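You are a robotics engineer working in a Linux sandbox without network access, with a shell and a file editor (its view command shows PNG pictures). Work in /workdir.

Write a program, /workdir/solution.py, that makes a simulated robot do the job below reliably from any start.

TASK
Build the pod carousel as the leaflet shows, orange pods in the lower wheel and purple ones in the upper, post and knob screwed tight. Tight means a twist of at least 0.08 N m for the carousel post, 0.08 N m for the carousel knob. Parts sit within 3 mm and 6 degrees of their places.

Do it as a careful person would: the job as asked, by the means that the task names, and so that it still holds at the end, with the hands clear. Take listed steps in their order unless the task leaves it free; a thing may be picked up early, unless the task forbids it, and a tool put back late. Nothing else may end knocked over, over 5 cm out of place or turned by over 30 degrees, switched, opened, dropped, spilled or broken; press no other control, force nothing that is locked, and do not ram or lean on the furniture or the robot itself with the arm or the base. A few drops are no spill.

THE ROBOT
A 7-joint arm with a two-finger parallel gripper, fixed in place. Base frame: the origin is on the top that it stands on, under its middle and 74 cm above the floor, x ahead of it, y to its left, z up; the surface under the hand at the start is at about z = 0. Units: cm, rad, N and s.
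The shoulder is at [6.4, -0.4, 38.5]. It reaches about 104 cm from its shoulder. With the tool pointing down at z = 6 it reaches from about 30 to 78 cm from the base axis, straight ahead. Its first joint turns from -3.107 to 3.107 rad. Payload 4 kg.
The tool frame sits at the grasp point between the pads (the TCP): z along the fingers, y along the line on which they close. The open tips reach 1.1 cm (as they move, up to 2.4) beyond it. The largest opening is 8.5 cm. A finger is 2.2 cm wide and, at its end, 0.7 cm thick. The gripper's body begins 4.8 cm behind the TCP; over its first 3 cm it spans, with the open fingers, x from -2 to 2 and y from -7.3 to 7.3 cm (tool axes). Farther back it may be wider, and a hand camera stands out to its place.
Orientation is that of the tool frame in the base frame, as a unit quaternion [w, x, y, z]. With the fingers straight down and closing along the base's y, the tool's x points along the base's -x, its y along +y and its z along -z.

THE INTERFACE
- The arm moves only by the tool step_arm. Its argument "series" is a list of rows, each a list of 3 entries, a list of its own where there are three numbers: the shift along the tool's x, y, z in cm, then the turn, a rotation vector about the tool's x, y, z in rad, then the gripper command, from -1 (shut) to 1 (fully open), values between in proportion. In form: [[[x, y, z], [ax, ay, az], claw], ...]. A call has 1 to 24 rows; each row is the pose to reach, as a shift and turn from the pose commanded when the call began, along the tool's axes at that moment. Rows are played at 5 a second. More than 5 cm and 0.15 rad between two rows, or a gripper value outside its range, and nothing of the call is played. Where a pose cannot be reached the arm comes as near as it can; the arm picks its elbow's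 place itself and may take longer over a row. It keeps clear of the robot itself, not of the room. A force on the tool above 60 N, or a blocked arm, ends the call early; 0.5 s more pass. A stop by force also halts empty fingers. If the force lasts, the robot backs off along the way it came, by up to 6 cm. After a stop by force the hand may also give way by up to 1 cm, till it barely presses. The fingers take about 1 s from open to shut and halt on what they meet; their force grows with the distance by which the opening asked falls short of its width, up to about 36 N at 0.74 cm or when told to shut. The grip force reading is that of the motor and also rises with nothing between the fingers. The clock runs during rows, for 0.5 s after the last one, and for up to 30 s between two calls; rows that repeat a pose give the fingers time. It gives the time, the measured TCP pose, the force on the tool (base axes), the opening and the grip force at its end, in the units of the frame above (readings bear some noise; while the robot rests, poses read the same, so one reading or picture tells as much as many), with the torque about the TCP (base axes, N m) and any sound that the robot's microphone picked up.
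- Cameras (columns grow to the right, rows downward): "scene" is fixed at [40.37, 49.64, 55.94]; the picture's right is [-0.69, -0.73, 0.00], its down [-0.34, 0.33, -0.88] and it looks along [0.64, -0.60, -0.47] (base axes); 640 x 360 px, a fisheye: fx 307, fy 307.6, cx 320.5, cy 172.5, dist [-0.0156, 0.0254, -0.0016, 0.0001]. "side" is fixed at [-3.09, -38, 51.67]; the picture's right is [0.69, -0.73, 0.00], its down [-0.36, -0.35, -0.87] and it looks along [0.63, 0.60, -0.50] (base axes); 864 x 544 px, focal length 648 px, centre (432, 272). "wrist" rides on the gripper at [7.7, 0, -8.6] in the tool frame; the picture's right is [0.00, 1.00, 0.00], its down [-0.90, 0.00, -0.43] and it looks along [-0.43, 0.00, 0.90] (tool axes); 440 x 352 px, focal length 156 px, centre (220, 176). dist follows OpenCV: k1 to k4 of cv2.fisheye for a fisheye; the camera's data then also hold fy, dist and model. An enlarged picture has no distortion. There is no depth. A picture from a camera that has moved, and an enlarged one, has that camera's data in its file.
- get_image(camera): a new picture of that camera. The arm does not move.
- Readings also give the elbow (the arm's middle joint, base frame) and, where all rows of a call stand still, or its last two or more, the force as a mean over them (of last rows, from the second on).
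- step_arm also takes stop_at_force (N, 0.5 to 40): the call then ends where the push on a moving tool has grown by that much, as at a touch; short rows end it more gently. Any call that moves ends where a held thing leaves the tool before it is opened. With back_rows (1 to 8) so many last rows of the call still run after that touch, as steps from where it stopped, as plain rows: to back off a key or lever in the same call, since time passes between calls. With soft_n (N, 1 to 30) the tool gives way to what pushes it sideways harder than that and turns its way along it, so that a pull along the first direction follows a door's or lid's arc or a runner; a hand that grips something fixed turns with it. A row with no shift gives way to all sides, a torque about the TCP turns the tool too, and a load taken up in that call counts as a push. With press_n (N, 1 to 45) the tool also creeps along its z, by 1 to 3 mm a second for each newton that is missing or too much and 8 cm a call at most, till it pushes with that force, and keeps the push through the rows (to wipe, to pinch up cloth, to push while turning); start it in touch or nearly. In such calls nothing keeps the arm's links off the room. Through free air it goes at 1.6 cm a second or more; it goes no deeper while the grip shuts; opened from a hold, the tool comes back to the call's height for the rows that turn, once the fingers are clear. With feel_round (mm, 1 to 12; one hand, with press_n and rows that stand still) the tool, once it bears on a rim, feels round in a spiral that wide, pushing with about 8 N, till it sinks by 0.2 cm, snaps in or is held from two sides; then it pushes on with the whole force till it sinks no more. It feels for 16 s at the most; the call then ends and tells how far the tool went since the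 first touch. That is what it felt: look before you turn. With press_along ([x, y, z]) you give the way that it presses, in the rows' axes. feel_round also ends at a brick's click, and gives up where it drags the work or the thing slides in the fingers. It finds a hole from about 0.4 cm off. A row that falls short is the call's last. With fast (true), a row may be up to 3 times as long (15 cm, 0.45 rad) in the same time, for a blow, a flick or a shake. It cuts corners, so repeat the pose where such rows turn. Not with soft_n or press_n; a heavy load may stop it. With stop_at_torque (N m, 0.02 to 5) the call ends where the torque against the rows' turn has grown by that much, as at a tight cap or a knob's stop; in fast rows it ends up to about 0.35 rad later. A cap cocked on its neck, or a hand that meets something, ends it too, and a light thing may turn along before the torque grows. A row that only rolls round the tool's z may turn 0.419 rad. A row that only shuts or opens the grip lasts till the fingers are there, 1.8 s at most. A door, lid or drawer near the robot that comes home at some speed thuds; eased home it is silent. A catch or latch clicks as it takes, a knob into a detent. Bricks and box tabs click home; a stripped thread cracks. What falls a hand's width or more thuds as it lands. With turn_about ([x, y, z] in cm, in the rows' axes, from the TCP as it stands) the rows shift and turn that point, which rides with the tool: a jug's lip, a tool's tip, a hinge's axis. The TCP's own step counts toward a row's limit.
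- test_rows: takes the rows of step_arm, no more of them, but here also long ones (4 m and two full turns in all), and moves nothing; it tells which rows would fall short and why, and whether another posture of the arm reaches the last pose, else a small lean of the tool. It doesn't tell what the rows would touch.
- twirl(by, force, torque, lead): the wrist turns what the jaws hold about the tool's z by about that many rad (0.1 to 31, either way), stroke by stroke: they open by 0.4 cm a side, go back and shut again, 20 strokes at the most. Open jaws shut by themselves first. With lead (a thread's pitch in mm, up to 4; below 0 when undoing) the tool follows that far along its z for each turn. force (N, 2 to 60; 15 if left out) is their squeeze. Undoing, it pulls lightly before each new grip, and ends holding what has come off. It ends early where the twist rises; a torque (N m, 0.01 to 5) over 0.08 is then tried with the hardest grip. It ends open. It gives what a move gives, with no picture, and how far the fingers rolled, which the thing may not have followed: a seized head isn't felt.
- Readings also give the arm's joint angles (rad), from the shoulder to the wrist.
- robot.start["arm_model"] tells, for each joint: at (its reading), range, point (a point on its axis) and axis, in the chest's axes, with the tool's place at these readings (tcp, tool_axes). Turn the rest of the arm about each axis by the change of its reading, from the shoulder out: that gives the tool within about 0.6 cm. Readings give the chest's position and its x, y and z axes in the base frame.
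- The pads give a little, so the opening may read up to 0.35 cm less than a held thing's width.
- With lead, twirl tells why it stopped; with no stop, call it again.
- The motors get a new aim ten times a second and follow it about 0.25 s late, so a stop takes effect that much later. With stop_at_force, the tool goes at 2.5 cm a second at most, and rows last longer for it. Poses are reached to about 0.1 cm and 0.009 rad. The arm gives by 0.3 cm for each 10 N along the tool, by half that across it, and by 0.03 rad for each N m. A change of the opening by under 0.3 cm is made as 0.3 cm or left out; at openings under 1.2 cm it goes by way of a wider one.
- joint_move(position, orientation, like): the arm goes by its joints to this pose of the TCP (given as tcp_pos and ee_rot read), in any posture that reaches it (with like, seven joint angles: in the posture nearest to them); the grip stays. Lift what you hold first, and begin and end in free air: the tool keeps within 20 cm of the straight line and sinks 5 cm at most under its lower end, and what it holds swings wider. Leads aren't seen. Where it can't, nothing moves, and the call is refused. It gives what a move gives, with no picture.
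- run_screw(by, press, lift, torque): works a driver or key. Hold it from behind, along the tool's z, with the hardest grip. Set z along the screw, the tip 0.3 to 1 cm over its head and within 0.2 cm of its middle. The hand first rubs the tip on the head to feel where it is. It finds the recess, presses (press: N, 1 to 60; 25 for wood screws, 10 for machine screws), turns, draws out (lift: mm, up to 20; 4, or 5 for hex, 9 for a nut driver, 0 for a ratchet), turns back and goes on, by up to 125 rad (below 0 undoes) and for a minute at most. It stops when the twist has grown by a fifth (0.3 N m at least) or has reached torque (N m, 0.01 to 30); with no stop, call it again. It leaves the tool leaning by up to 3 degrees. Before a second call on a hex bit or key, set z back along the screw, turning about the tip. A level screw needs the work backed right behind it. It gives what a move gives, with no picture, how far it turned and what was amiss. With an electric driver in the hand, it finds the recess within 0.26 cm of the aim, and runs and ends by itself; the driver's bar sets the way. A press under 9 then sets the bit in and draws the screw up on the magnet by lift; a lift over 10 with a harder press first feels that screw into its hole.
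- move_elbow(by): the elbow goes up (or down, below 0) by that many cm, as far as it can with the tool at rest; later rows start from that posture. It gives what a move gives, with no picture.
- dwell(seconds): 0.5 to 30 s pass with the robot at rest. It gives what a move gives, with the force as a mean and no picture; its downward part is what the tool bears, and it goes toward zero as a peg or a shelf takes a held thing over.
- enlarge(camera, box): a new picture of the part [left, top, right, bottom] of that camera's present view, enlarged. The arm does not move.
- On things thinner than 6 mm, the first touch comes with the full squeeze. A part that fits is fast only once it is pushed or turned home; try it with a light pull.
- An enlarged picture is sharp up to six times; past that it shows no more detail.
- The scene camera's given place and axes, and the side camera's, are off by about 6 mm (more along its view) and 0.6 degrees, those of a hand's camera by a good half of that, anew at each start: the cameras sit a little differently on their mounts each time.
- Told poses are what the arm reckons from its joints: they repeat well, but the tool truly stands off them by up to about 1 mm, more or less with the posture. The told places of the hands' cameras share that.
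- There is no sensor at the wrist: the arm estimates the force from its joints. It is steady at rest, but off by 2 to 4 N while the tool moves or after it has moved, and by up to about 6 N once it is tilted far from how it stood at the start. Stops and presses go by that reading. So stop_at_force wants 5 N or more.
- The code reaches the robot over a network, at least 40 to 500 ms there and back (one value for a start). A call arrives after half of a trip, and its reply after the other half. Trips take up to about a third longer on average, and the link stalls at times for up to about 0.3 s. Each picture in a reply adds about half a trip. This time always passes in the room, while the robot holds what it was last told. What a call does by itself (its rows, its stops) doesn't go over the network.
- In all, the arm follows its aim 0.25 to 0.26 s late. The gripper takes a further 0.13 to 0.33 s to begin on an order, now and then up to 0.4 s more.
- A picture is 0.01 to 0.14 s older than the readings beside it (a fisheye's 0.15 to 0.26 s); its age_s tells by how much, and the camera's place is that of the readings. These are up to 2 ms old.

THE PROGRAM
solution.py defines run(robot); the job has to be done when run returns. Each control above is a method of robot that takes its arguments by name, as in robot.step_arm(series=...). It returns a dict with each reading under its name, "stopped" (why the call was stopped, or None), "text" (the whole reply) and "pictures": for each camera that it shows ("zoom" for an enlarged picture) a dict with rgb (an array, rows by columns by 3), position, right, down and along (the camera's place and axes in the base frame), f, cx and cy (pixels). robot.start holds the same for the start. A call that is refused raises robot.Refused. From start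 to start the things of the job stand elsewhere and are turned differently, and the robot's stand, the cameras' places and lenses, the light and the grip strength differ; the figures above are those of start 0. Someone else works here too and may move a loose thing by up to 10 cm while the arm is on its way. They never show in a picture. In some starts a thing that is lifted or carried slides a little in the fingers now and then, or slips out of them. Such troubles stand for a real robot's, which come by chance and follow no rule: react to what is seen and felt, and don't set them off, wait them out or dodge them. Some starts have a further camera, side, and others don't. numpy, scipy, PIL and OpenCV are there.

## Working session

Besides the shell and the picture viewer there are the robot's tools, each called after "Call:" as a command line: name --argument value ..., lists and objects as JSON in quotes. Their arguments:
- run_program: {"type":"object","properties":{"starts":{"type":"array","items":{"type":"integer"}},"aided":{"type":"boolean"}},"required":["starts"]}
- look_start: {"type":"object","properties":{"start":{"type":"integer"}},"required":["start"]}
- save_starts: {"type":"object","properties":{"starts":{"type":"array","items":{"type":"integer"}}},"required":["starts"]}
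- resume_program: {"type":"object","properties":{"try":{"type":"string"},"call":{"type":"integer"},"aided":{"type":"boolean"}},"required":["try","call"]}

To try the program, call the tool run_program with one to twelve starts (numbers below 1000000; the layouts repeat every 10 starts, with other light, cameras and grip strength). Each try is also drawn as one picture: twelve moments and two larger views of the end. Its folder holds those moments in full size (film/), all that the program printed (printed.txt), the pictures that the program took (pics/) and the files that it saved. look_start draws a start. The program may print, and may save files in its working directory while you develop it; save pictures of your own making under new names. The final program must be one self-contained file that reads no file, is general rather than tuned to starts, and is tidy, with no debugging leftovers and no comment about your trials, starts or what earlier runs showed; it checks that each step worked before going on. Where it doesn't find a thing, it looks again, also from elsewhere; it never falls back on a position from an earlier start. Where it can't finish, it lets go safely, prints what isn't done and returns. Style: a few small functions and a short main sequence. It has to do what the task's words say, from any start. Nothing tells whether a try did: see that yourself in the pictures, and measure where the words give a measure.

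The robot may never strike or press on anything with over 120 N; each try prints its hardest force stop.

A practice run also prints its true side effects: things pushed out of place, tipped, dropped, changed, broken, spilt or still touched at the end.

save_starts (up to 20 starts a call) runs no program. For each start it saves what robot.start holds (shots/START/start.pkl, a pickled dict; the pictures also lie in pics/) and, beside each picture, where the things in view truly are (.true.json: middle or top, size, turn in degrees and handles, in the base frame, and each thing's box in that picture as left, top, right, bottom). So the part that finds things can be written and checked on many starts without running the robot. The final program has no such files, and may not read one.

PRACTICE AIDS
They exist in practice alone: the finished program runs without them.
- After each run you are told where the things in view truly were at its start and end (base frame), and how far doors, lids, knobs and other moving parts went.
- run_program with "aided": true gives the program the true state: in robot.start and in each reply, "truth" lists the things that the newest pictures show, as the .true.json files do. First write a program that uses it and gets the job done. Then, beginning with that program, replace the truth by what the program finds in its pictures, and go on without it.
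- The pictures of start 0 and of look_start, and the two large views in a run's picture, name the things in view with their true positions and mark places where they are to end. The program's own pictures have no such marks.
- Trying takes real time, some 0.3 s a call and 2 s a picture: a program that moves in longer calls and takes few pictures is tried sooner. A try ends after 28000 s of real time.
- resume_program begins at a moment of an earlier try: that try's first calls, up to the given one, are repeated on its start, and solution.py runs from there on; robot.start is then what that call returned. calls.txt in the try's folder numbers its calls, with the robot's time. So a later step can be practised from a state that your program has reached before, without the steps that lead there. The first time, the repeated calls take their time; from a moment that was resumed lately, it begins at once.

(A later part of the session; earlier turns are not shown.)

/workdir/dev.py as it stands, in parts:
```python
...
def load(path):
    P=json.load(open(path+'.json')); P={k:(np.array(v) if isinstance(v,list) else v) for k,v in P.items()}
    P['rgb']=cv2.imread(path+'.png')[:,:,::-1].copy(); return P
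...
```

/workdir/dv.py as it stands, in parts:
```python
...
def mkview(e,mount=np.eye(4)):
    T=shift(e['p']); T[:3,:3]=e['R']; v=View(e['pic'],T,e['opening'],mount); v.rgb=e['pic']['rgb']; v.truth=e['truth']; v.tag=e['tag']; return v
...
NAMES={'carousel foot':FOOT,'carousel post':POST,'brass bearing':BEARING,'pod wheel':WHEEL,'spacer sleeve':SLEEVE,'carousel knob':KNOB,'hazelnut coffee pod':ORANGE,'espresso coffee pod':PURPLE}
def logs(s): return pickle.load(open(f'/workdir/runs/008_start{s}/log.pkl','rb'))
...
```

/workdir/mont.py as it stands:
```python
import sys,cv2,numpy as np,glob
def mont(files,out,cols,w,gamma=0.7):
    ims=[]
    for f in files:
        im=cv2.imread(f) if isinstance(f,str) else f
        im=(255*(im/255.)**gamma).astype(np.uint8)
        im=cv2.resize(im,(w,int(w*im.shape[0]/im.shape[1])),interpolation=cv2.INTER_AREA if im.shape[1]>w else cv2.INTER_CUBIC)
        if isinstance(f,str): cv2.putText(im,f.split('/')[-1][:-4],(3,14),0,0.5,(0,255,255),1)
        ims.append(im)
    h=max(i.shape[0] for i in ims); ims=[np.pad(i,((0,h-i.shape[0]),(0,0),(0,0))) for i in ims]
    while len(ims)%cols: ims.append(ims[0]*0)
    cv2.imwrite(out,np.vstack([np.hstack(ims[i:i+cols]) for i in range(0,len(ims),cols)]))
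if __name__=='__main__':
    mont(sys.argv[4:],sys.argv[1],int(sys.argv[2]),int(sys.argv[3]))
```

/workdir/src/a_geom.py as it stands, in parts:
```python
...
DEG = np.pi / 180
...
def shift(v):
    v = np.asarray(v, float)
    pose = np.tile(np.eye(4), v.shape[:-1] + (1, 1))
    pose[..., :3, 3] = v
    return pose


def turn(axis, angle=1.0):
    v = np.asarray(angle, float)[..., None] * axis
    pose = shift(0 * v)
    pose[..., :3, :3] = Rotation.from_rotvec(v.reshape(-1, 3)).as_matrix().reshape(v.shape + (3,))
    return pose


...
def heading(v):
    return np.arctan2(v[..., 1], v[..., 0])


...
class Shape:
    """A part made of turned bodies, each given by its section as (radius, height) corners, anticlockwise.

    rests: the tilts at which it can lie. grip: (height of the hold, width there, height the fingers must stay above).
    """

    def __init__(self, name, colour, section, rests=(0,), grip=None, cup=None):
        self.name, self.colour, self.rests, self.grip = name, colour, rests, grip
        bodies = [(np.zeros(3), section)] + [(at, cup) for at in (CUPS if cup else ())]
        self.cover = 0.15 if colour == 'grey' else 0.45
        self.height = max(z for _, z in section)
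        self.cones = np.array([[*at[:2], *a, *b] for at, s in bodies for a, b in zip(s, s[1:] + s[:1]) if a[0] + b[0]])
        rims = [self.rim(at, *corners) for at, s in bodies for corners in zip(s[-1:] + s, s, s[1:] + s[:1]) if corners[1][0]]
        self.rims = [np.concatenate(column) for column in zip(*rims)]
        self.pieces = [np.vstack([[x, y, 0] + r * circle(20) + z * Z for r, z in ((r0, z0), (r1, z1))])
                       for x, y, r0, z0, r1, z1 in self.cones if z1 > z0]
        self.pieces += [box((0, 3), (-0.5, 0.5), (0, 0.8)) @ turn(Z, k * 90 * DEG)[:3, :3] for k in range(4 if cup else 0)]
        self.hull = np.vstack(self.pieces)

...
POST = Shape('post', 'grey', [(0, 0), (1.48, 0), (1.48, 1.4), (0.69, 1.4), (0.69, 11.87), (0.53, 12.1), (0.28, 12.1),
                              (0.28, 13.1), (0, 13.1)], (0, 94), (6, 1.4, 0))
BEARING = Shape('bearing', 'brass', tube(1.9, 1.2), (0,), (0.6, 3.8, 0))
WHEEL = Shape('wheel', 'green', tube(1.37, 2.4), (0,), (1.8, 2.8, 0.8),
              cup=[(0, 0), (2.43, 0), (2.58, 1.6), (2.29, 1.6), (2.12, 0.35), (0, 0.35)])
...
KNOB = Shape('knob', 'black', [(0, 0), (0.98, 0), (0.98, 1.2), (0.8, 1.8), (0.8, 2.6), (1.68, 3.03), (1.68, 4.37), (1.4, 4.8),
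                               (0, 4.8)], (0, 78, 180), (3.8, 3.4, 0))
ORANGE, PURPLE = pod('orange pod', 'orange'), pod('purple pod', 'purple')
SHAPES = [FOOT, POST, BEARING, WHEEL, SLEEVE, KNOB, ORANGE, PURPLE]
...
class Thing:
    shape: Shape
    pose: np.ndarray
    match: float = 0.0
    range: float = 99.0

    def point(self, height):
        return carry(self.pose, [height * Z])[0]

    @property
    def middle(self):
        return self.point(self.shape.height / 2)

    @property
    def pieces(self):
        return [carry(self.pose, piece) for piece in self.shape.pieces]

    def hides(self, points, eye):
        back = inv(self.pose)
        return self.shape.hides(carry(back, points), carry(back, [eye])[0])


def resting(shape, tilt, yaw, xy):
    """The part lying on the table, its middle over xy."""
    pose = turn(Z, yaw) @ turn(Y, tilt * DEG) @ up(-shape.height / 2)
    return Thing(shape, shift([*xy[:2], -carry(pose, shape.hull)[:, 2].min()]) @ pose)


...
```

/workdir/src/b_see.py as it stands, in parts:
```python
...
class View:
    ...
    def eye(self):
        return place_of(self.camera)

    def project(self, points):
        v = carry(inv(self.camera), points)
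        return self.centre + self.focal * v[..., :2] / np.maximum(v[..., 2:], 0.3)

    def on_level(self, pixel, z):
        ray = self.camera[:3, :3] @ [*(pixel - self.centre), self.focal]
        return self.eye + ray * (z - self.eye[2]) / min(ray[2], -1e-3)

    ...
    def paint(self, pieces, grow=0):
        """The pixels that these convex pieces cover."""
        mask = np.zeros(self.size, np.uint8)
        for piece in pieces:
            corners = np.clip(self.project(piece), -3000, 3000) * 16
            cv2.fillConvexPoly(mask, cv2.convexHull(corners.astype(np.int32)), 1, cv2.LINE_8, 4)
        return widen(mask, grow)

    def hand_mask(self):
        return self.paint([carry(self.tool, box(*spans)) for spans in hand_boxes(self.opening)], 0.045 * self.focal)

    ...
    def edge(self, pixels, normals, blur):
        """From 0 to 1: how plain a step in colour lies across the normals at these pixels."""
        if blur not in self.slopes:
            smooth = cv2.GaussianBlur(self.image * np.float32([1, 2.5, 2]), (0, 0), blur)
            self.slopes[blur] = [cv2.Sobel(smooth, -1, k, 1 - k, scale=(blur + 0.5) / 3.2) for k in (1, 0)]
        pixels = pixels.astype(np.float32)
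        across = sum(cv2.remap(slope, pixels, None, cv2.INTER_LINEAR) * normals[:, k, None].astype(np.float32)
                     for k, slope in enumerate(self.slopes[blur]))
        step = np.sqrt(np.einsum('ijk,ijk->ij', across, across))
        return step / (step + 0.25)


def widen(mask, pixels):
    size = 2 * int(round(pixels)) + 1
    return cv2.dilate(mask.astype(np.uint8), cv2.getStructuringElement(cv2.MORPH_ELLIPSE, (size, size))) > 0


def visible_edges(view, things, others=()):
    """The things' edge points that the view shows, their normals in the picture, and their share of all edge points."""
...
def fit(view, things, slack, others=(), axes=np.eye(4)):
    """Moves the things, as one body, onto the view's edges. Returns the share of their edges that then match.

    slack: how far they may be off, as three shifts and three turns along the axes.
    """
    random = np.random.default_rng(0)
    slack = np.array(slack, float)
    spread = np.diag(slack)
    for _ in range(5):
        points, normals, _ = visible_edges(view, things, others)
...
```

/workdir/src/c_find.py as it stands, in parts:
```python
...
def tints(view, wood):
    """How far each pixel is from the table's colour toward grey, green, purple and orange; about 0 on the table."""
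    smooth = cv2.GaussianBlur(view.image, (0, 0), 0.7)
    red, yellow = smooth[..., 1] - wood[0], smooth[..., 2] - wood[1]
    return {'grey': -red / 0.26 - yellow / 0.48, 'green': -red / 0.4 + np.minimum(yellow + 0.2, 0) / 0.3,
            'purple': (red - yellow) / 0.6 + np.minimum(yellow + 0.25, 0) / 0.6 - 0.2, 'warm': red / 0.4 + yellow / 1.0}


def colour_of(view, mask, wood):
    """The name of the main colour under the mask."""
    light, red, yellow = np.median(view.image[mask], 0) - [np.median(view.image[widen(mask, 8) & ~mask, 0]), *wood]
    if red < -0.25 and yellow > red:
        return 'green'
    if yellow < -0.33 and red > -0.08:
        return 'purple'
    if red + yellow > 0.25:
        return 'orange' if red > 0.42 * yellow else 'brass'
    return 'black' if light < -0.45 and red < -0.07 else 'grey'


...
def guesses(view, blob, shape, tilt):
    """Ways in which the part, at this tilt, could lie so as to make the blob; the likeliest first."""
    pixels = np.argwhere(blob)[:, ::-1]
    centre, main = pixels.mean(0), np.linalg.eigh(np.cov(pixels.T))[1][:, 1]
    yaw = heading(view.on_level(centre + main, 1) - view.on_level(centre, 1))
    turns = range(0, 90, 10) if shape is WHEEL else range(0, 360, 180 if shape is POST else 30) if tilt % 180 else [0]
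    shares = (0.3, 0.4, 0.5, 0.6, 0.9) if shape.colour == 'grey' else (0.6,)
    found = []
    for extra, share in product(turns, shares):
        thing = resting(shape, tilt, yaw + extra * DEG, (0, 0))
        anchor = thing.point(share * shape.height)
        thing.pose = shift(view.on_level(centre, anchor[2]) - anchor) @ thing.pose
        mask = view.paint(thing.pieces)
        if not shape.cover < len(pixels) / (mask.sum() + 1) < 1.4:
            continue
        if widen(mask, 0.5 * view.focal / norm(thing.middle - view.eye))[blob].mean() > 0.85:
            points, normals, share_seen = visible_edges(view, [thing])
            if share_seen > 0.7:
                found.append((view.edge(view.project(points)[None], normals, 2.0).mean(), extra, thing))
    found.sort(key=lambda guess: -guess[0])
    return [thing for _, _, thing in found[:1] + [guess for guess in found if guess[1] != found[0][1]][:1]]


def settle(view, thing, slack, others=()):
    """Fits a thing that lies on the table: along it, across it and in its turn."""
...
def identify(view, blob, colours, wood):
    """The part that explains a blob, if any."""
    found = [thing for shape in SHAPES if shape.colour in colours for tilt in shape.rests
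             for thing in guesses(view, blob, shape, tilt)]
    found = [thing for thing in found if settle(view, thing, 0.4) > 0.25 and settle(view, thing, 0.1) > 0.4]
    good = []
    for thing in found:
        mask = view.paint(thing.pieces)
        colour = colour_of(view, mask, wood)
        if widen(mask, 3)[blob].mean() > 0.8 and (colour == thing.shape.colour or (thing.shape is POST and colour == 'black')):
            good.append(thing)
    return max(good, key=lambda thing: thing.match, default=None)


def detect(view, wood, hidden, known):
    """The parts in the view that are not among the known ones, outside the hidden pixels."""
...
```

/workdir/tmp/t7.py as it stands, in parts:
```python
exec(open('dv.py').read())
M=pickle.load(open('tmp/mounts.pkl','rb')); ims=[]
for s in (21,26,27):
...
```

View /workdir/tmp/m.png

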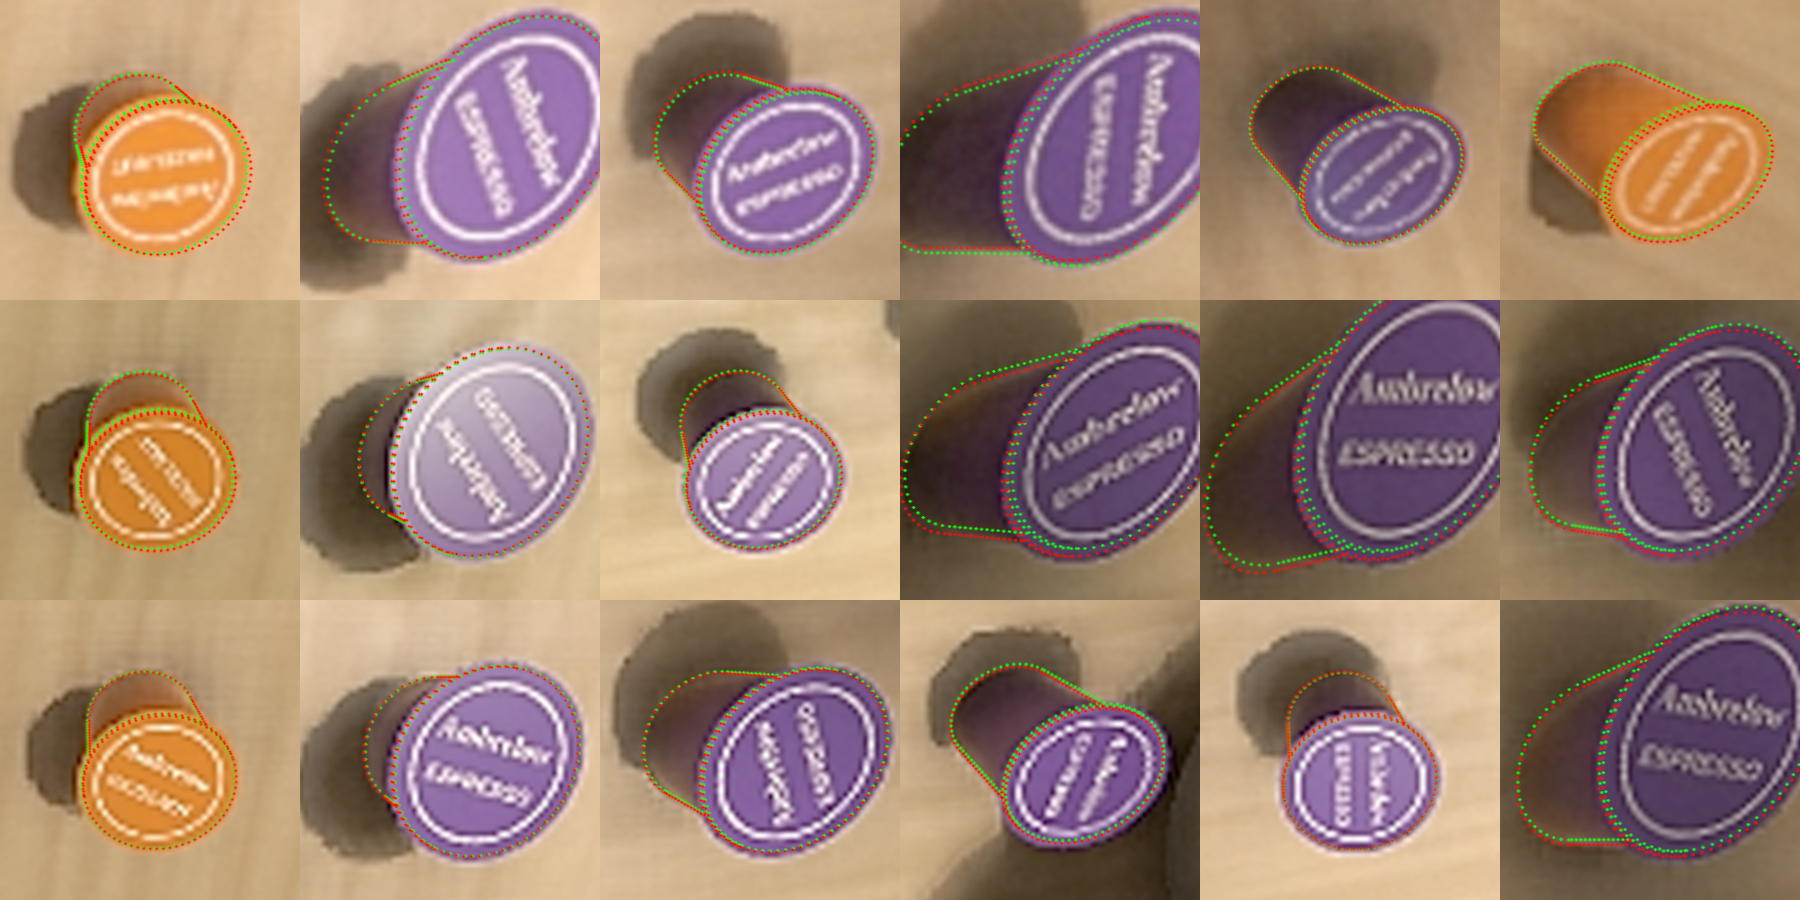

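```bash
cd /workdir && python3 - <<'E'
s=open('/workdir/src/c_find.py').read()
s=s.replace("shares = (0.3, 0.4, 0.5, 0.6, 0.9) if shape.colour == 'grey' else (0.6,)","shares = (0.3, 0.4, 0.5, 0.6) if shape is POST else (0.55, 0.7) if tilt % 180 else (0.5, 0.7, 0.85, 1)")
s=s.replace("if share_seen > 0.7:","if share_seen > 0.7 and view.focal > 4 * norm(thing.middle - view.eye):")
s=s.replace("0.4) > 0.25 and settle(view, thing, 0.1) > 0.4]","0.3) > 0.2 and settle(view, thing, 0.1) > 0.3]")
s=s.replace("and red > -0.08:","and red - yellow > 0.33:")
open('/workdir/src/c_find.py','w').write(s)
E
cat > tmp/t8.py <<'E'
exec(open('dv.py').read())
M=pickle.load(open('tmp/mounts.pkl','rb')); out=[]
def feats(v,th,wood):
    P,N,_=visible_edges(v,[th]); sc=v.focal/norm(th.middle-v.eye); e=v.edge(v.project(P)[None],N,1.)[0]
    m=v.paint(th.pieces); ring=widen(m,1.0*sc)&~widen(m,.3*sc)&~v.hand_mask(); t=tints(v,wood)[{'black':'grey','orange':'warm','brass':'warm'}.get(th.shape.colour,th.shape.colour)]
    return [th.match,e.mean(),np.percentile(e,25),t[m].mean()-np.median(t[ring]),np.percentile(t[m],80)-np.percentile(t[ring],80),np.percentile(t[ring],80),np.median(v.image[m,0])-np.median(v.image[ring,0]),np.percentile(v.image[m,0],80)-np.median(v.image[ring,0])]
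def identify(view, blob, colours, wood):
    found = [thing for shape in SHAPES if shape.colour in colours for tilt in shape.rests for thing in guesses(view, blob, shape, tilt)]
    found = [thing for thing in found if settle(view, thing, 0.3) > 0.2 and settle(view, thing, 0.1) > 0.3]
    for th in found:
        mask = view.paint(th.pieces)
        if widen(mask, 3)[blob].mean() > 0.8:
            m=[t for t in TT if NAMES.get(t['name']) is th.shape and norm(th.middle-t['centre'])<.45 and abs(th.pose[2,2]-np.cos(t['tilt']*DEG))<.3]
            near=[t['name'] for t in TT if norm(th.middle[:2]-t['centre'][:2])<3]
            out.append(dict(s=s,k=k,id=(s,k,tuple(np.argwhere(blob)[0])),shape=th.shape.name,tilt=round(np.degrees(np.arccos(th.pose[2,2].clip(-1,1)))),ok=bool(m),near=near,col=colour_of(view,mask,wood),f=feats(view,th,wood),pose=th.pose))
for s in map(int,sys.argv[2:]):
    V=[mkview(e,M[s][0]) for e in logs(s)]
    wood=np.median([np.median(v.image.reshape(-1,3),0) for v in V[1:11]],0)[1:]
    TT=[t for v in V for t in v.truth]
    for k,v in enumerate(V):
        if v.tag in ('L','R') or 'wide' in v.tag: detect(v,wood,v.hand_mask(),[])
pickle.dump(out,open(sys.argv[1],'wb'))
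E
cat > tmp/t9.py <<'E'
import pickle,numpy as np
np.set_printoptions(precision=2,suppress=True,linewidth=170)
O=pickle.load(open('tmp/f1.pkl','rb'))+pickle.load(open('tmp/f2.pkl','rb'))
print('match emean e25 tmean t80 ring80 lum lum80')
for key in sorted(set((o['shape'],o['tilt']) for o in O)):
    for ok in (True,False):
        A=[o for o in O if (o['shape'],o['tilt'])==key and o['ok']==ok and (ok or not any(key[0].split()[-1] in n for n in o['near']))]
        if not A: continue
        F=np.array([o['f'] for o in A]); cols={c:sum(o['col']==c for o in A) for c in set(o['col'] for o in A)}
        print(key,ok,len(A),np.percentile(F,5 if ok else 50,0),np.percentile(F,50 if ok else 95,0),cols)
E
export OMP_NUM_THREADS=1; python3 tmp/t8.py tmp/f1.pkl 21 24 29 & python3 tmp/t8.py tmp/f2.pkl 25 26 27; wait; python3 tmp/t9.py
```

```text
match emean e25 tmean t80 ring80 lum lum80
('bearing', 0) True 21 [ 0.38  0.83  0.8   0.7   0.84  0.08 -1.01 -0.72] [ 0.56  0.84  0.82  1.2   1.41  0.18 -0.86 -0.64] {'brass': 21}
('bearing', 0) False 10 [ 0.39  0.71  0.63  1.16  1.08  0.82 -0.27  0.06] [0.5  0.76 0.72 1.62 1.55 1.26 0.05 0.32] {'orange': 10}
('foot', 0) True 3 [ 0.68  0.75  0.74  1.03  1.   -0.15 -0.75 -0.49] [ 0.83  0.78  0.77  1.12  1.25 -0.14 -0.69 -0.41] {'black': 3}
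('knob', 0) False 48 [ 0.43  0.67  0.56  0.81  0.23  0.98 -0.03  0.29] [0.56 0.72 0.66 1.13 1.1  1.23 0.38 0.65] {'purple': 33, 'grey': 15}
('knob', 78) True 101 [ 0.34  0.55  0.31  0.43  0.84 -0.17 -1.14 -0.83] [ 0.75  0.72  0.68  0.63  1.07  0.04 -0.97 -0.58] {'black': 70, 'grey': 31}
('knob', 78) False 146 [ 0.44  0.66  0.57  0.99  0.27  0.97 -0.13  0.14] [0.55 0.71 0.65 1.21 0.95 1.25 0.63 0.8 ] {'black': 2, 'purple': 113, 'grey': 31}
('knob', 180) False 36 [0.37 0.64 0.53 0.74 0.22 1.02 0.01 0.3 ] [0.47 0.69 0.64 1.09 1.04 1.25 0.25 0.61] {'purple': 24, 'grey': 12}
('orange pod', 0) True 87 [ 0.33  0.73  0.69  0.77  0.73  0.18 -0.32 -0.08] [ 0.56  0.78  0.75  1.2   1.41  0.36 -0.19  0.05] {'orange': 87}
('orange pod', 0) False 5 [ 0.37  0.58  0.36  0.63  1.38  0.19 -0.22  0.09] [ 0.42  0.61  0.49  1.18  1.81  0.36 -0.18  0.14] {'brass': 1, 'orange': 1, 'grey': 3}
('orange pod', 82) False 15 [ 0.34  0.55  0.27  0.59  1.2   0.24 -0.21  0.02] [ 0.47  0.72  0.65  1.03  1.45  1.83 -0.05  0.38] {'brass': 3, 'orange': 4, 'grey': 8}
('orange pod', 180) False 3 [ 0.33  0.65  0.52  1.22  2.12 -0.23 -0.62 -0.14] [ 0.35  0.74  0.7   1.33  2.28  0.08 -0.48 -0.13] {'brass': 1, 'orange': 2}
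('post', 0) False 36 [ 0.33  0.46  0.22  0.36  0.74  0.04 -0.04  0.08] [0.53 0.61 0.54 0.46 1.16 0.35 0.09 0.44] {'black': 1, 'grey': 35}
('post', 94) True 66 [ 0.33  0.51  0.29  0.25  0.59 -0.11 -0.41 -0.21] [ 0.51  0.63  0.58  0.54  0.96  0.15 -0.32  0.13] {'grey': 66}
('post', 94) False 135 [ 0.34  0.46  0.22  0.31  0.39  0.25 -0.12  0.1 ] [0.51 0.6  0.48 0.95 1.17 1.22 0.46 0.58] {'purple': 2, 'black': 7, 'green': 2, 'grey': 124}
('purple pod', 0) True 22 [ 0.34  0.77  0.72  0.57  0.66 -0.16 -0.46 -0.18] [ 0.42  0.79  0.76  0.6   0.7  -0.11 -0.31 -0.05] {'purple': 22}
('purple pod', 180) False 1 [0.36 0.68 0.62 0.46 0.08 0.52 0.57 0.83] [0.36 0.68 0.62 0.46 0.08 0.52 0.57 0.83] {'purple': 1}
('sleeve', 0) True 47 [ 0.68  0.65  0.57  0.24  0.81 -0.15 -0.47  0.22] [ 0.77  0.7   0.63  0.57  0.96  0.02 -0.03  0.36] {'grey': 47}
('sleeve', 0) False 62 [ 0.36  0.51  0.3   0.41  0.19  0.33 -0.01  0.06] [0.48 0.69 0.63 1.02 1.13 1.22 0.29 0.41] {'purple': 14, 'black': 7, 'green': 1, 'grey': 40}
('sleeve', 90) False 468 [ 0.4   0.67  0.61  0.59  0.67  0.28 -0.17  0.07] [0.58 0.75 0.71 1.09 1.29 1.21 0.15 0.46] {'black': 88, 'purple': 157, 'grey': 223}
('wheel', 0) True 123 [ 0.45  0.69  0.61  0.92  1.06 -0.04 -0.1   0.08] [0.5  0.71 0.67 1.12 1.23 0.01 0.   0.2 ] {'green': 123}
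```

```bash
cd /workdir && sed -i 's|return step / (step + 0.25)|return step / (step + 0.6)|; s|(at > 0.2) \& (at > before)|(at > 0.1) \& (at > before)|' src/b_see.py && python3 - <<'E'
s=open('/workdir/tmp/t8.py').read()
s=s.replace("0.3) > 0.2 and settle(view, thing, 0.1) > 0.3]","0.3) > 0.1 and settle(view, thing, 0.1) > 0.1]")
s=s.replace("        if widen(mask, 3)[blob].mean() > 0.8:\n","        if widen(mask, 3)[blob].mean() > 0.8 and feats(view,th,wood)[5]<.55 and (colour_of(view,mask,wood)==th.shape.colour or th.shape is KNOB and colour_of(view,mask,wood)=='grey'):\n")
s=s.replace("pose=th.pose))\n","pose=th.pose))\n            if m and th.shape in (ORANGE,PURPLE): return th\n")
open('/workdir/tmp/t8.py','w').write(s)
E
export OMP_NUM_THREADS=1; python3 tmp/t8.py tmp/f1.pkl 21 24 29 & python3 tmp/t8.py tmp/f2.pkl 25 26 27; wait; python3 tmp/t9.py
```

```text
match emean e25 tmean t80 ring80 lum lum80
('bearing', 0) True 23 [ 0.26  0.66  0.62  0.7   0.84  0.08 -1.01 -0.72] [ 0.56  0.69  0.65  1.17  1.41  0.18 -0.86 -0.64] {'brass': 23}
('foot', 0) True 5 [ 0.45  0.52  0.46  1.04  1.03 -0.14 -0.9  -0.62] [ 0.68  0.57  0.53  1.1   1.25 -0.08 -0.76 -0.5 ] {'black': 5}
('foot', 0) False 2 [ 0.21  0.25  0.05  0.78  0.87  0.41 -0.63 -0.58] [ 0.21  0.25  0.05  0.78  0.87  0.41 -0.63 -0.58] {'black': 2}
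('knob', 0) False 21 [ 0.34  0.33  0.16  0.43  0.9   0.21 -0.02  0.34] [0.46 0.41 0.3  0.9  1.29 0.45 0.33 0.55] {'black': 2, 'grey': 19}
('knob', 78) True 99 [ 0.37  0.38  0.13  0.42  0.83 -0.17 -1.15 -0.83] [ 0.75  0.54  0.47  0.62  1.07  0.06 -0.97 -0.58] {'black': 70, 'grey': 29}
('knob', 78) False 50 [0.31 0.32 0.14 0.45 0.79 0.29 0.03 0.3 ] [0.5  0.43 0.3  0.79 1.21 0.48 0.68 0.8 ] {'black': 2, 'grey': 48}
('knob', 180) False 24 [0.28 0.39 0.23 0.52 0.94 0.16 0.03 0.34] [0.46 0.47 0.39 0.93 1.25 0.46 0.3  0.61] {'black': 3, 'grey': 21}
('orange pod', 0) True 79 [ 0.35  0.52  0.46  0.72  0.75  0.13 -0.32 -0.09] [ 0.57  0.61  0.55  1.21  1.46  0.33 -0.2   0.04] {'orange': 79}
('orange pod', 0) False 3 [ 0.15  0.44  0.23  1.2   1.79  0.1  -0.58 -0.09] [ 0.35  0.45  0.27  1.3   2.23  0.13 -0.56 -0.07] {'orange': 3}
('orange pod', 82) False 3 [ 0.22  0.36  0.09  0.55  1.21  0.31 -0.27 -0.07] [ 0.26  0.38  0.13  0.58  1.24  0.32 -0.26  0.02] {'orange': 3}
('orange pod', 180) False 3 [ 0.33  0.46  0.31  1.21  2.11 -0.23 -0.61 -0.11] [ 0.36  0.48  0.32  1.31  2.28  0.26 -0.38  0.03] {'orange': 3}
('post', 0) False 127 [ 0.24  0.24  0.07  0.2   0.49  0.11 -0.01  0.07] [0.42 0.41 0.23 0.46 1.1  0.44 0.07 0.39] {'grey': 127}
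('post', 94) True 72 [ 0.31  0.34  0.13  0.26  0.6  -0.1  -0.42 -0.22] [ 0.51  0.43  0.36  0.53  0.96  0.16 -0.31  0.13] {'grey': 72}
('post', 94) False 327 [ 0.25  0.23  0.06  0.21  0.4   0.13 -0.02  0.07] [0.44 0.39 0.19 0.47 1.13 0.45 0.06 0.38] {'grey': 327}
('purple pod', 0) True 31 [ 0.24  0.59  0.5   0.52  0.61 -0.16 -0.45 -0.17] [ 0.41  0.62  0.57  0.59  0.68 -0.11 -0.29 -0.02] {'purple': 31}
('sleeve', 0) True 47 [ 0.68  0.46  0.36  0.24  0.81 -0.15 -0.47  0.22] [ 0.77  0.5   0.42  0.58  0.96  0.02 -0.03  0.36] {'grey': 47}
('sleeve', 0) False 121 [ 0.26  0.27  0.08  0.23  0.62  0.21 -0.    0.06] [0.39 0.48 0.41 0.55 1.22 0.46 0.07 0.31] {'grey': 121}
('sleeve', 90) False 314 [0.34 0.31 0.11 0.29 0.71 0.17 0.01 0.07] [0.55 0.53 0.47 0.65 1.15 0.45 0.24 0.5 ] {'grey': 314}
('wheel', 0) True 125 [ 0.46  0.5   0.39  0.92  1.07 -0.04 -0.1   0.07] [0.51 0.53 0.45 1.12 1.23 0.   0.   0.2 ] {'green': 125}
```

```bash
cd /workdir && python3 - <<'E'
s=open('/workdir/src/b_see.py').read()
s=s.replace("return float(np.mean((at > 0.1) & (at > before) & (at > after)))","return float(np.mean((at > 0.1) & (at > before) & (at > after)) + at.mean() + np.percentile(at, 25)) / 3")
s=s.replace("Returns the share of their edges that then match.","Returns how well they then match, from 0 to 1.")
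open('/workdir/src/b_see.py','w').write(s)
E
cat > src/c_find.py <<'E'


# ---------------------------------------------------------------- finding things

def tints(view, wood):
    """For each colour of the parts, how far each pixel leans toward it: about 0 on the table, 1 on such a part."""
    smooth = cv2.GaussianBlur(view.image, (0, 0), 0.7)
    red, yellow = smooth[..., 1] - wood[0], smooth[..., 2] - wood[1]
    grey, warm = -red / 0.26 - yellow / 0.48, red / 0.4 + yellow
    return {'grey': grey, 'black': grey, 'orange': warm, 'brass': warm,
            'green': np.minimum(-red / 0.4, (yellow - red) / 0.28), 'purple': np.minimum(red - yellow, -yellow) / 0.55}


def has_colour(view, thing, wood, tint):
    """Whether the thing's place in the view has its colour, and the surroundings have not."""
    scale = view.focal / norm(thing.middle - view.eye)
    mask = view.paint(thing.pieces)
    around = widen(mask, scale) & ~widen(mask, 0.3 * scale)
    light, red, yellow = np.median(view.image[mask], 0) - [np.median(view.image[around, 0]), *wood]
    inner, outer = (np.percentile(tint[thing.shape.colour][area], share) for area, share in ((mask, 80), (around, 70)))
    shade = {'orange': red > 0.42 * yellow, 'brass': red < 0.42 * yellow, 'black': light < -0.45, 'grey': light > -0.75}
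    return outer < 0.55 and inner - outer > 0.45 and shade.get(thing.shape.colour, True)


def blobs(mask, least):
    count, labels, stats, _ = cv2.connectedComponentsWithStats(mask.astype(np.uint8))
    return [labels == k for k in range(1, count) if stats[k, cv2.CC_STAT_AREA] >= least]


def guesses(view, blob, shape, tilt):
    """The two likeliest ways in which the part, at this tilt, could lie so as to make the blob."""
    pixels = np.argwhere(blob)[:, ::-1]
    centre, main = pixels.mean(0), np.linalg.eigh(np.cov(pixels.T))[1][:, 1]
    yaw = heading(view.on_level(centre + main, 1) - view.on_level(centre, 1))
    turns = range(0, 90, 10) if shape is WHEEL else range(0, 360, 180 if shape is POST else 30) if tilt % 180 else [0]
    shares = (0.3, 0.4, 0.5, 0.6) if shape is POST else (0.6,) if len(turns) > 1 else (0.4, 0.6, 0.8, 1)
    found = []
    for extra, share in product(turns, shares):
        thing = resting(shape, tilt, yaw + extra * DEG, (0, 0))
        anchor = thing.point((1 - share if tilt == 180 else share) * shape.height)
        thing.pose = shift(view.on_level(centre, anchor[2]) - anchor) @ thing.pose
        scale = view.focal / norm(thing.middle - view.eye)
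        mask = view.paint(thing.pieces)
        if scale < 4 or not (0.15 if shape.colour == 'grey' else 0.3) < len(pixels) / (mask.sum() + 1) < 1.6:
            break
        if widen(mask, 0.6 * scale)[blob].mean() > 0.85:
            points, normals, share_seen = visible_edges(view, [thing])
            if share_seen > 0.7:
                found.append((view.edge(view.project(points)[None], normals, 2.0).mean(), extra, thing))
    found.sort(key=lambda guess: -guess[0])
    return [thing for _, _, thing in found[:1] + [guess for guess in found if guess[1] != found[0][1]][:1]]


def settle(view, thing, slack, others=()):
    """Fits a thing that lies on the table: along it, across it and in its turn. Returns how well it matches."""
    lying = abs(thing.pose[2, 2]) < 0.7
    long = 2.5 if lying and thing.shape is POST else 1
    spin = slack / (0.5 * thing.shape.height) if lying else slack / 4 if thing.shape is WHEEL else 0
    thing.match = fit(view, [thing], [slack * long, slack, 0, 0, 0, spin], others, turn(Z, heading(thing.pose[:3, 2])))
    thing.blur = norm(thing.middle - view.eye) / view.focal
    return thing.match


def detect(view, wood, hidden, known, wanted):
    """The parts in the view, apart from the known ones and hidden pixels. wanted: pairs of shape and tilt."""
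    tint = tints(view, wood)
    plain = (tint['green'] < 0.5) & (tint['purple'] < 0.5)
    dark = view.image[..., 0] < np.median(view.image[..., 0]) - 0.5
    seeds = [(tint['green'] > 0.5, ['green']), (tint['purple'] > 0.5, ['purple']), (tint['brass'] > 0.6, ['orange', 'brass']),
             (plain & dark & (tint['grey'] > 0.5), ['black']), (plain & (tint['grey'] > 0.7), ['black', 'grey']),
             (plain & (tint['grey'] > 0.35), ['grey'])]
    scale = view.focal / view.eye[2]
    masks = [view.paint(thing.pieces, 0.4 * scale) for thing in known]
    found = []
    for seed, colours in seeds:
        seed = cv2.morphologyEx((seed & ~hidden).astype(np.uint8), cv2.MORPH_CLOSE, np.ones((3, 3)))
        for blob in blobs(binary_fill_holes(seed) if len(blobs(seed, 30000)) == 0 else seed, max(15, 1.2 * scale ** 2)):
            around = widen(blob, 1.2 * scale) & ~widen(blob, 0.4 * scale) & ~hidden
            if (tint['grey'][around] < 0.55).sum() <= 0.45 * around.sum() or any(mask[blob].mean() > 0.85 for mask in masks):
                continue
            fits = [thing for shape, tilt in wanted if shape.colour in colours for thing in guesses(view, blob, shape, tilt)
                    if settle(view, thing, 0.3) > 0.25 and settle(view, thing, 0.1) > 0.33
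                    and view.paint(thing.pieces, 3)[blob].mean() > 0.8 and has_colour(view, thing, wood, tint)]
            if fits:
                found.append(max(fits, key=lambda thing: thing.match))
                masks.append(view.paint(found[-1].pieces, 0.4 * scale))
    return found
E
python3 - <<'E'
s=open('/workdir/src/a_geom.py').read()
s=s.replace("        self.cover = 0.15 if colour == 'grey' else 0.45\n","").replace("range: float = 99.0","blur: float = 9.0")
s=s.replace("(0, 94), (6","(94, 0), (6").replace("(0, 78, 180)","(78, 0, 180)").replace("rests: the tilts at which it can lie.","rests: the tilts at which it can lie, the usual one first.\n   ")
open('/workdir/src/a_geom.py','w').write(s)
E
cat > tmp/t6.py <<'E'
exec(open('dv.py').read())
M=pickle.load(open('tmp/mounts.pkl','rb')); ST={}; FA={}
for s in map(int,sys.argv[1:]):
    V=[mkview(e,M[s][0]) for e in logs(s)]; t0=time.time()
    wood=np.median([np.median(v.image.reshape(-1,3),0) for v in V[1:11]],0)[1:]
    T={(t['name'],tuple(t['centre'])):[] for v in V[1:11] for t in v.truth if t['name'] in NAMES}
    for k,v in enumerate(V):
        if v.tag not in ('L','R') and 'wide' not in v.tag: continue
        for th in detect(v,wood,v.hand_mask(),[],[(sh,sh.rests[0]) for sh in SHAPES]):
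            m=[key for key in T if NAMES[key[0]] is th.shape and norm(th.middle-key[1])<1.5]
            if m: T[m[0]].append(k); ST.setdefault(th.shape.name,[]).append((th.match,norm(th.middle-m[0][1])))
            else: FA.setdefault(th.shape.name,[]).append('%d/%d(%d,%d)%.2f'%(s,k,*th.middle[:2],th.match))
    print(s,round(time.time()-t0),'few:',[(NAMES[key[0]].name,key[1][:2],o) for key,o in T.items() if sum(1<=x<=10 for x in o)<2 and 'foot' not in key[0]])
for n,o in ST.items(): print(n,len(o),'match',np.percentile(np.array(o)[:,0],[0,10,50]),'err',np.percentile(np.array(o)[:,1],[50,90,100]))
for n,o in FA.items(): print('FALSE',n,len(o),' '.join(o[:12]))
E
export OMP_NUM_THREADS=1; python3 tmp/t6.py 21 24 29 > tmp/a.txt 2>&1 & python3 tmp/t6.py 25 26 27; wait; cat tmp/a.txt
```

```text
25 13 few: []
26 14 few: [('orange pod', (86.5, 30.8), [3, 20])]
27 14 few: []
wheel 30 match [0.445 0.476 0.505] err [0.098 0.126 0.207]
purple pod 46 match [0.371 0.462 0.525] err [0.102 0.181 0.401]
orange pod 46 match [0.416 0.531 0.565] err [0.17  0.31  0.355]
bearing 11 match [0.498 0.508 0.657] err [0.107 0.216 0.267]
knob 17 match [0.408 0.452 0.599] err [0.057 0.578 1.007]
sleeve 15 match [0.49  0.505 0.584] err [0.075 0.143 0.194]
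post 14 match [0.354 0.388 0.442] err [0.119 0.341 1.288]
foot 2 match [0.379 0.389 0.427] err [0.542 0.543 0.543]
FALSE orange pod 2 25/2(39,-57)0.43 26/24(90,-5)0.35
FALSE purple pod 1 25/9(12,-26)0.37
FALSE knob 1 26/9(22,-38)0.52
21 14 few: []
24 15 few: [('orange pod', (15.9, 16.4), [2, 20])]
29 17 few: []
wheel 30 match [0.44  0.466 0.493] err [0.172 0.324 0.439]
purple pod 41 match [0.369 0.459 0.52 ] err [0.185 0.329 0.489]
orange pod 53 match [0.372 0.514 0.578] err [0.295 0.529 0.728]
knob 21 match [0.562 0.577 0.628] err [0.141 0.227 0.293]
post 18 match [0.342 0.394 0.457] err [0.216 0.536 0.943]
bearing 13 match [0.534 0.567 0.612] err [0.136 0.368 0.407]
sleeve 11 match [0.535 0.535 0.55 ] err [0.213 0.368 0.38 ]
foot 3 match [0.463 0.487 0.585] err [0.107 0.197 0.22 ]
FALSE post 4 24/1(25,-15)0.34 24/2(23,-12)0.35 24/20(6,9)0.34 24/24(26,0)0.36
FALSE purple pod 1 29/10(76,-1)0.42
FALSE sleeve 1 29/20(17,22)0.38
```

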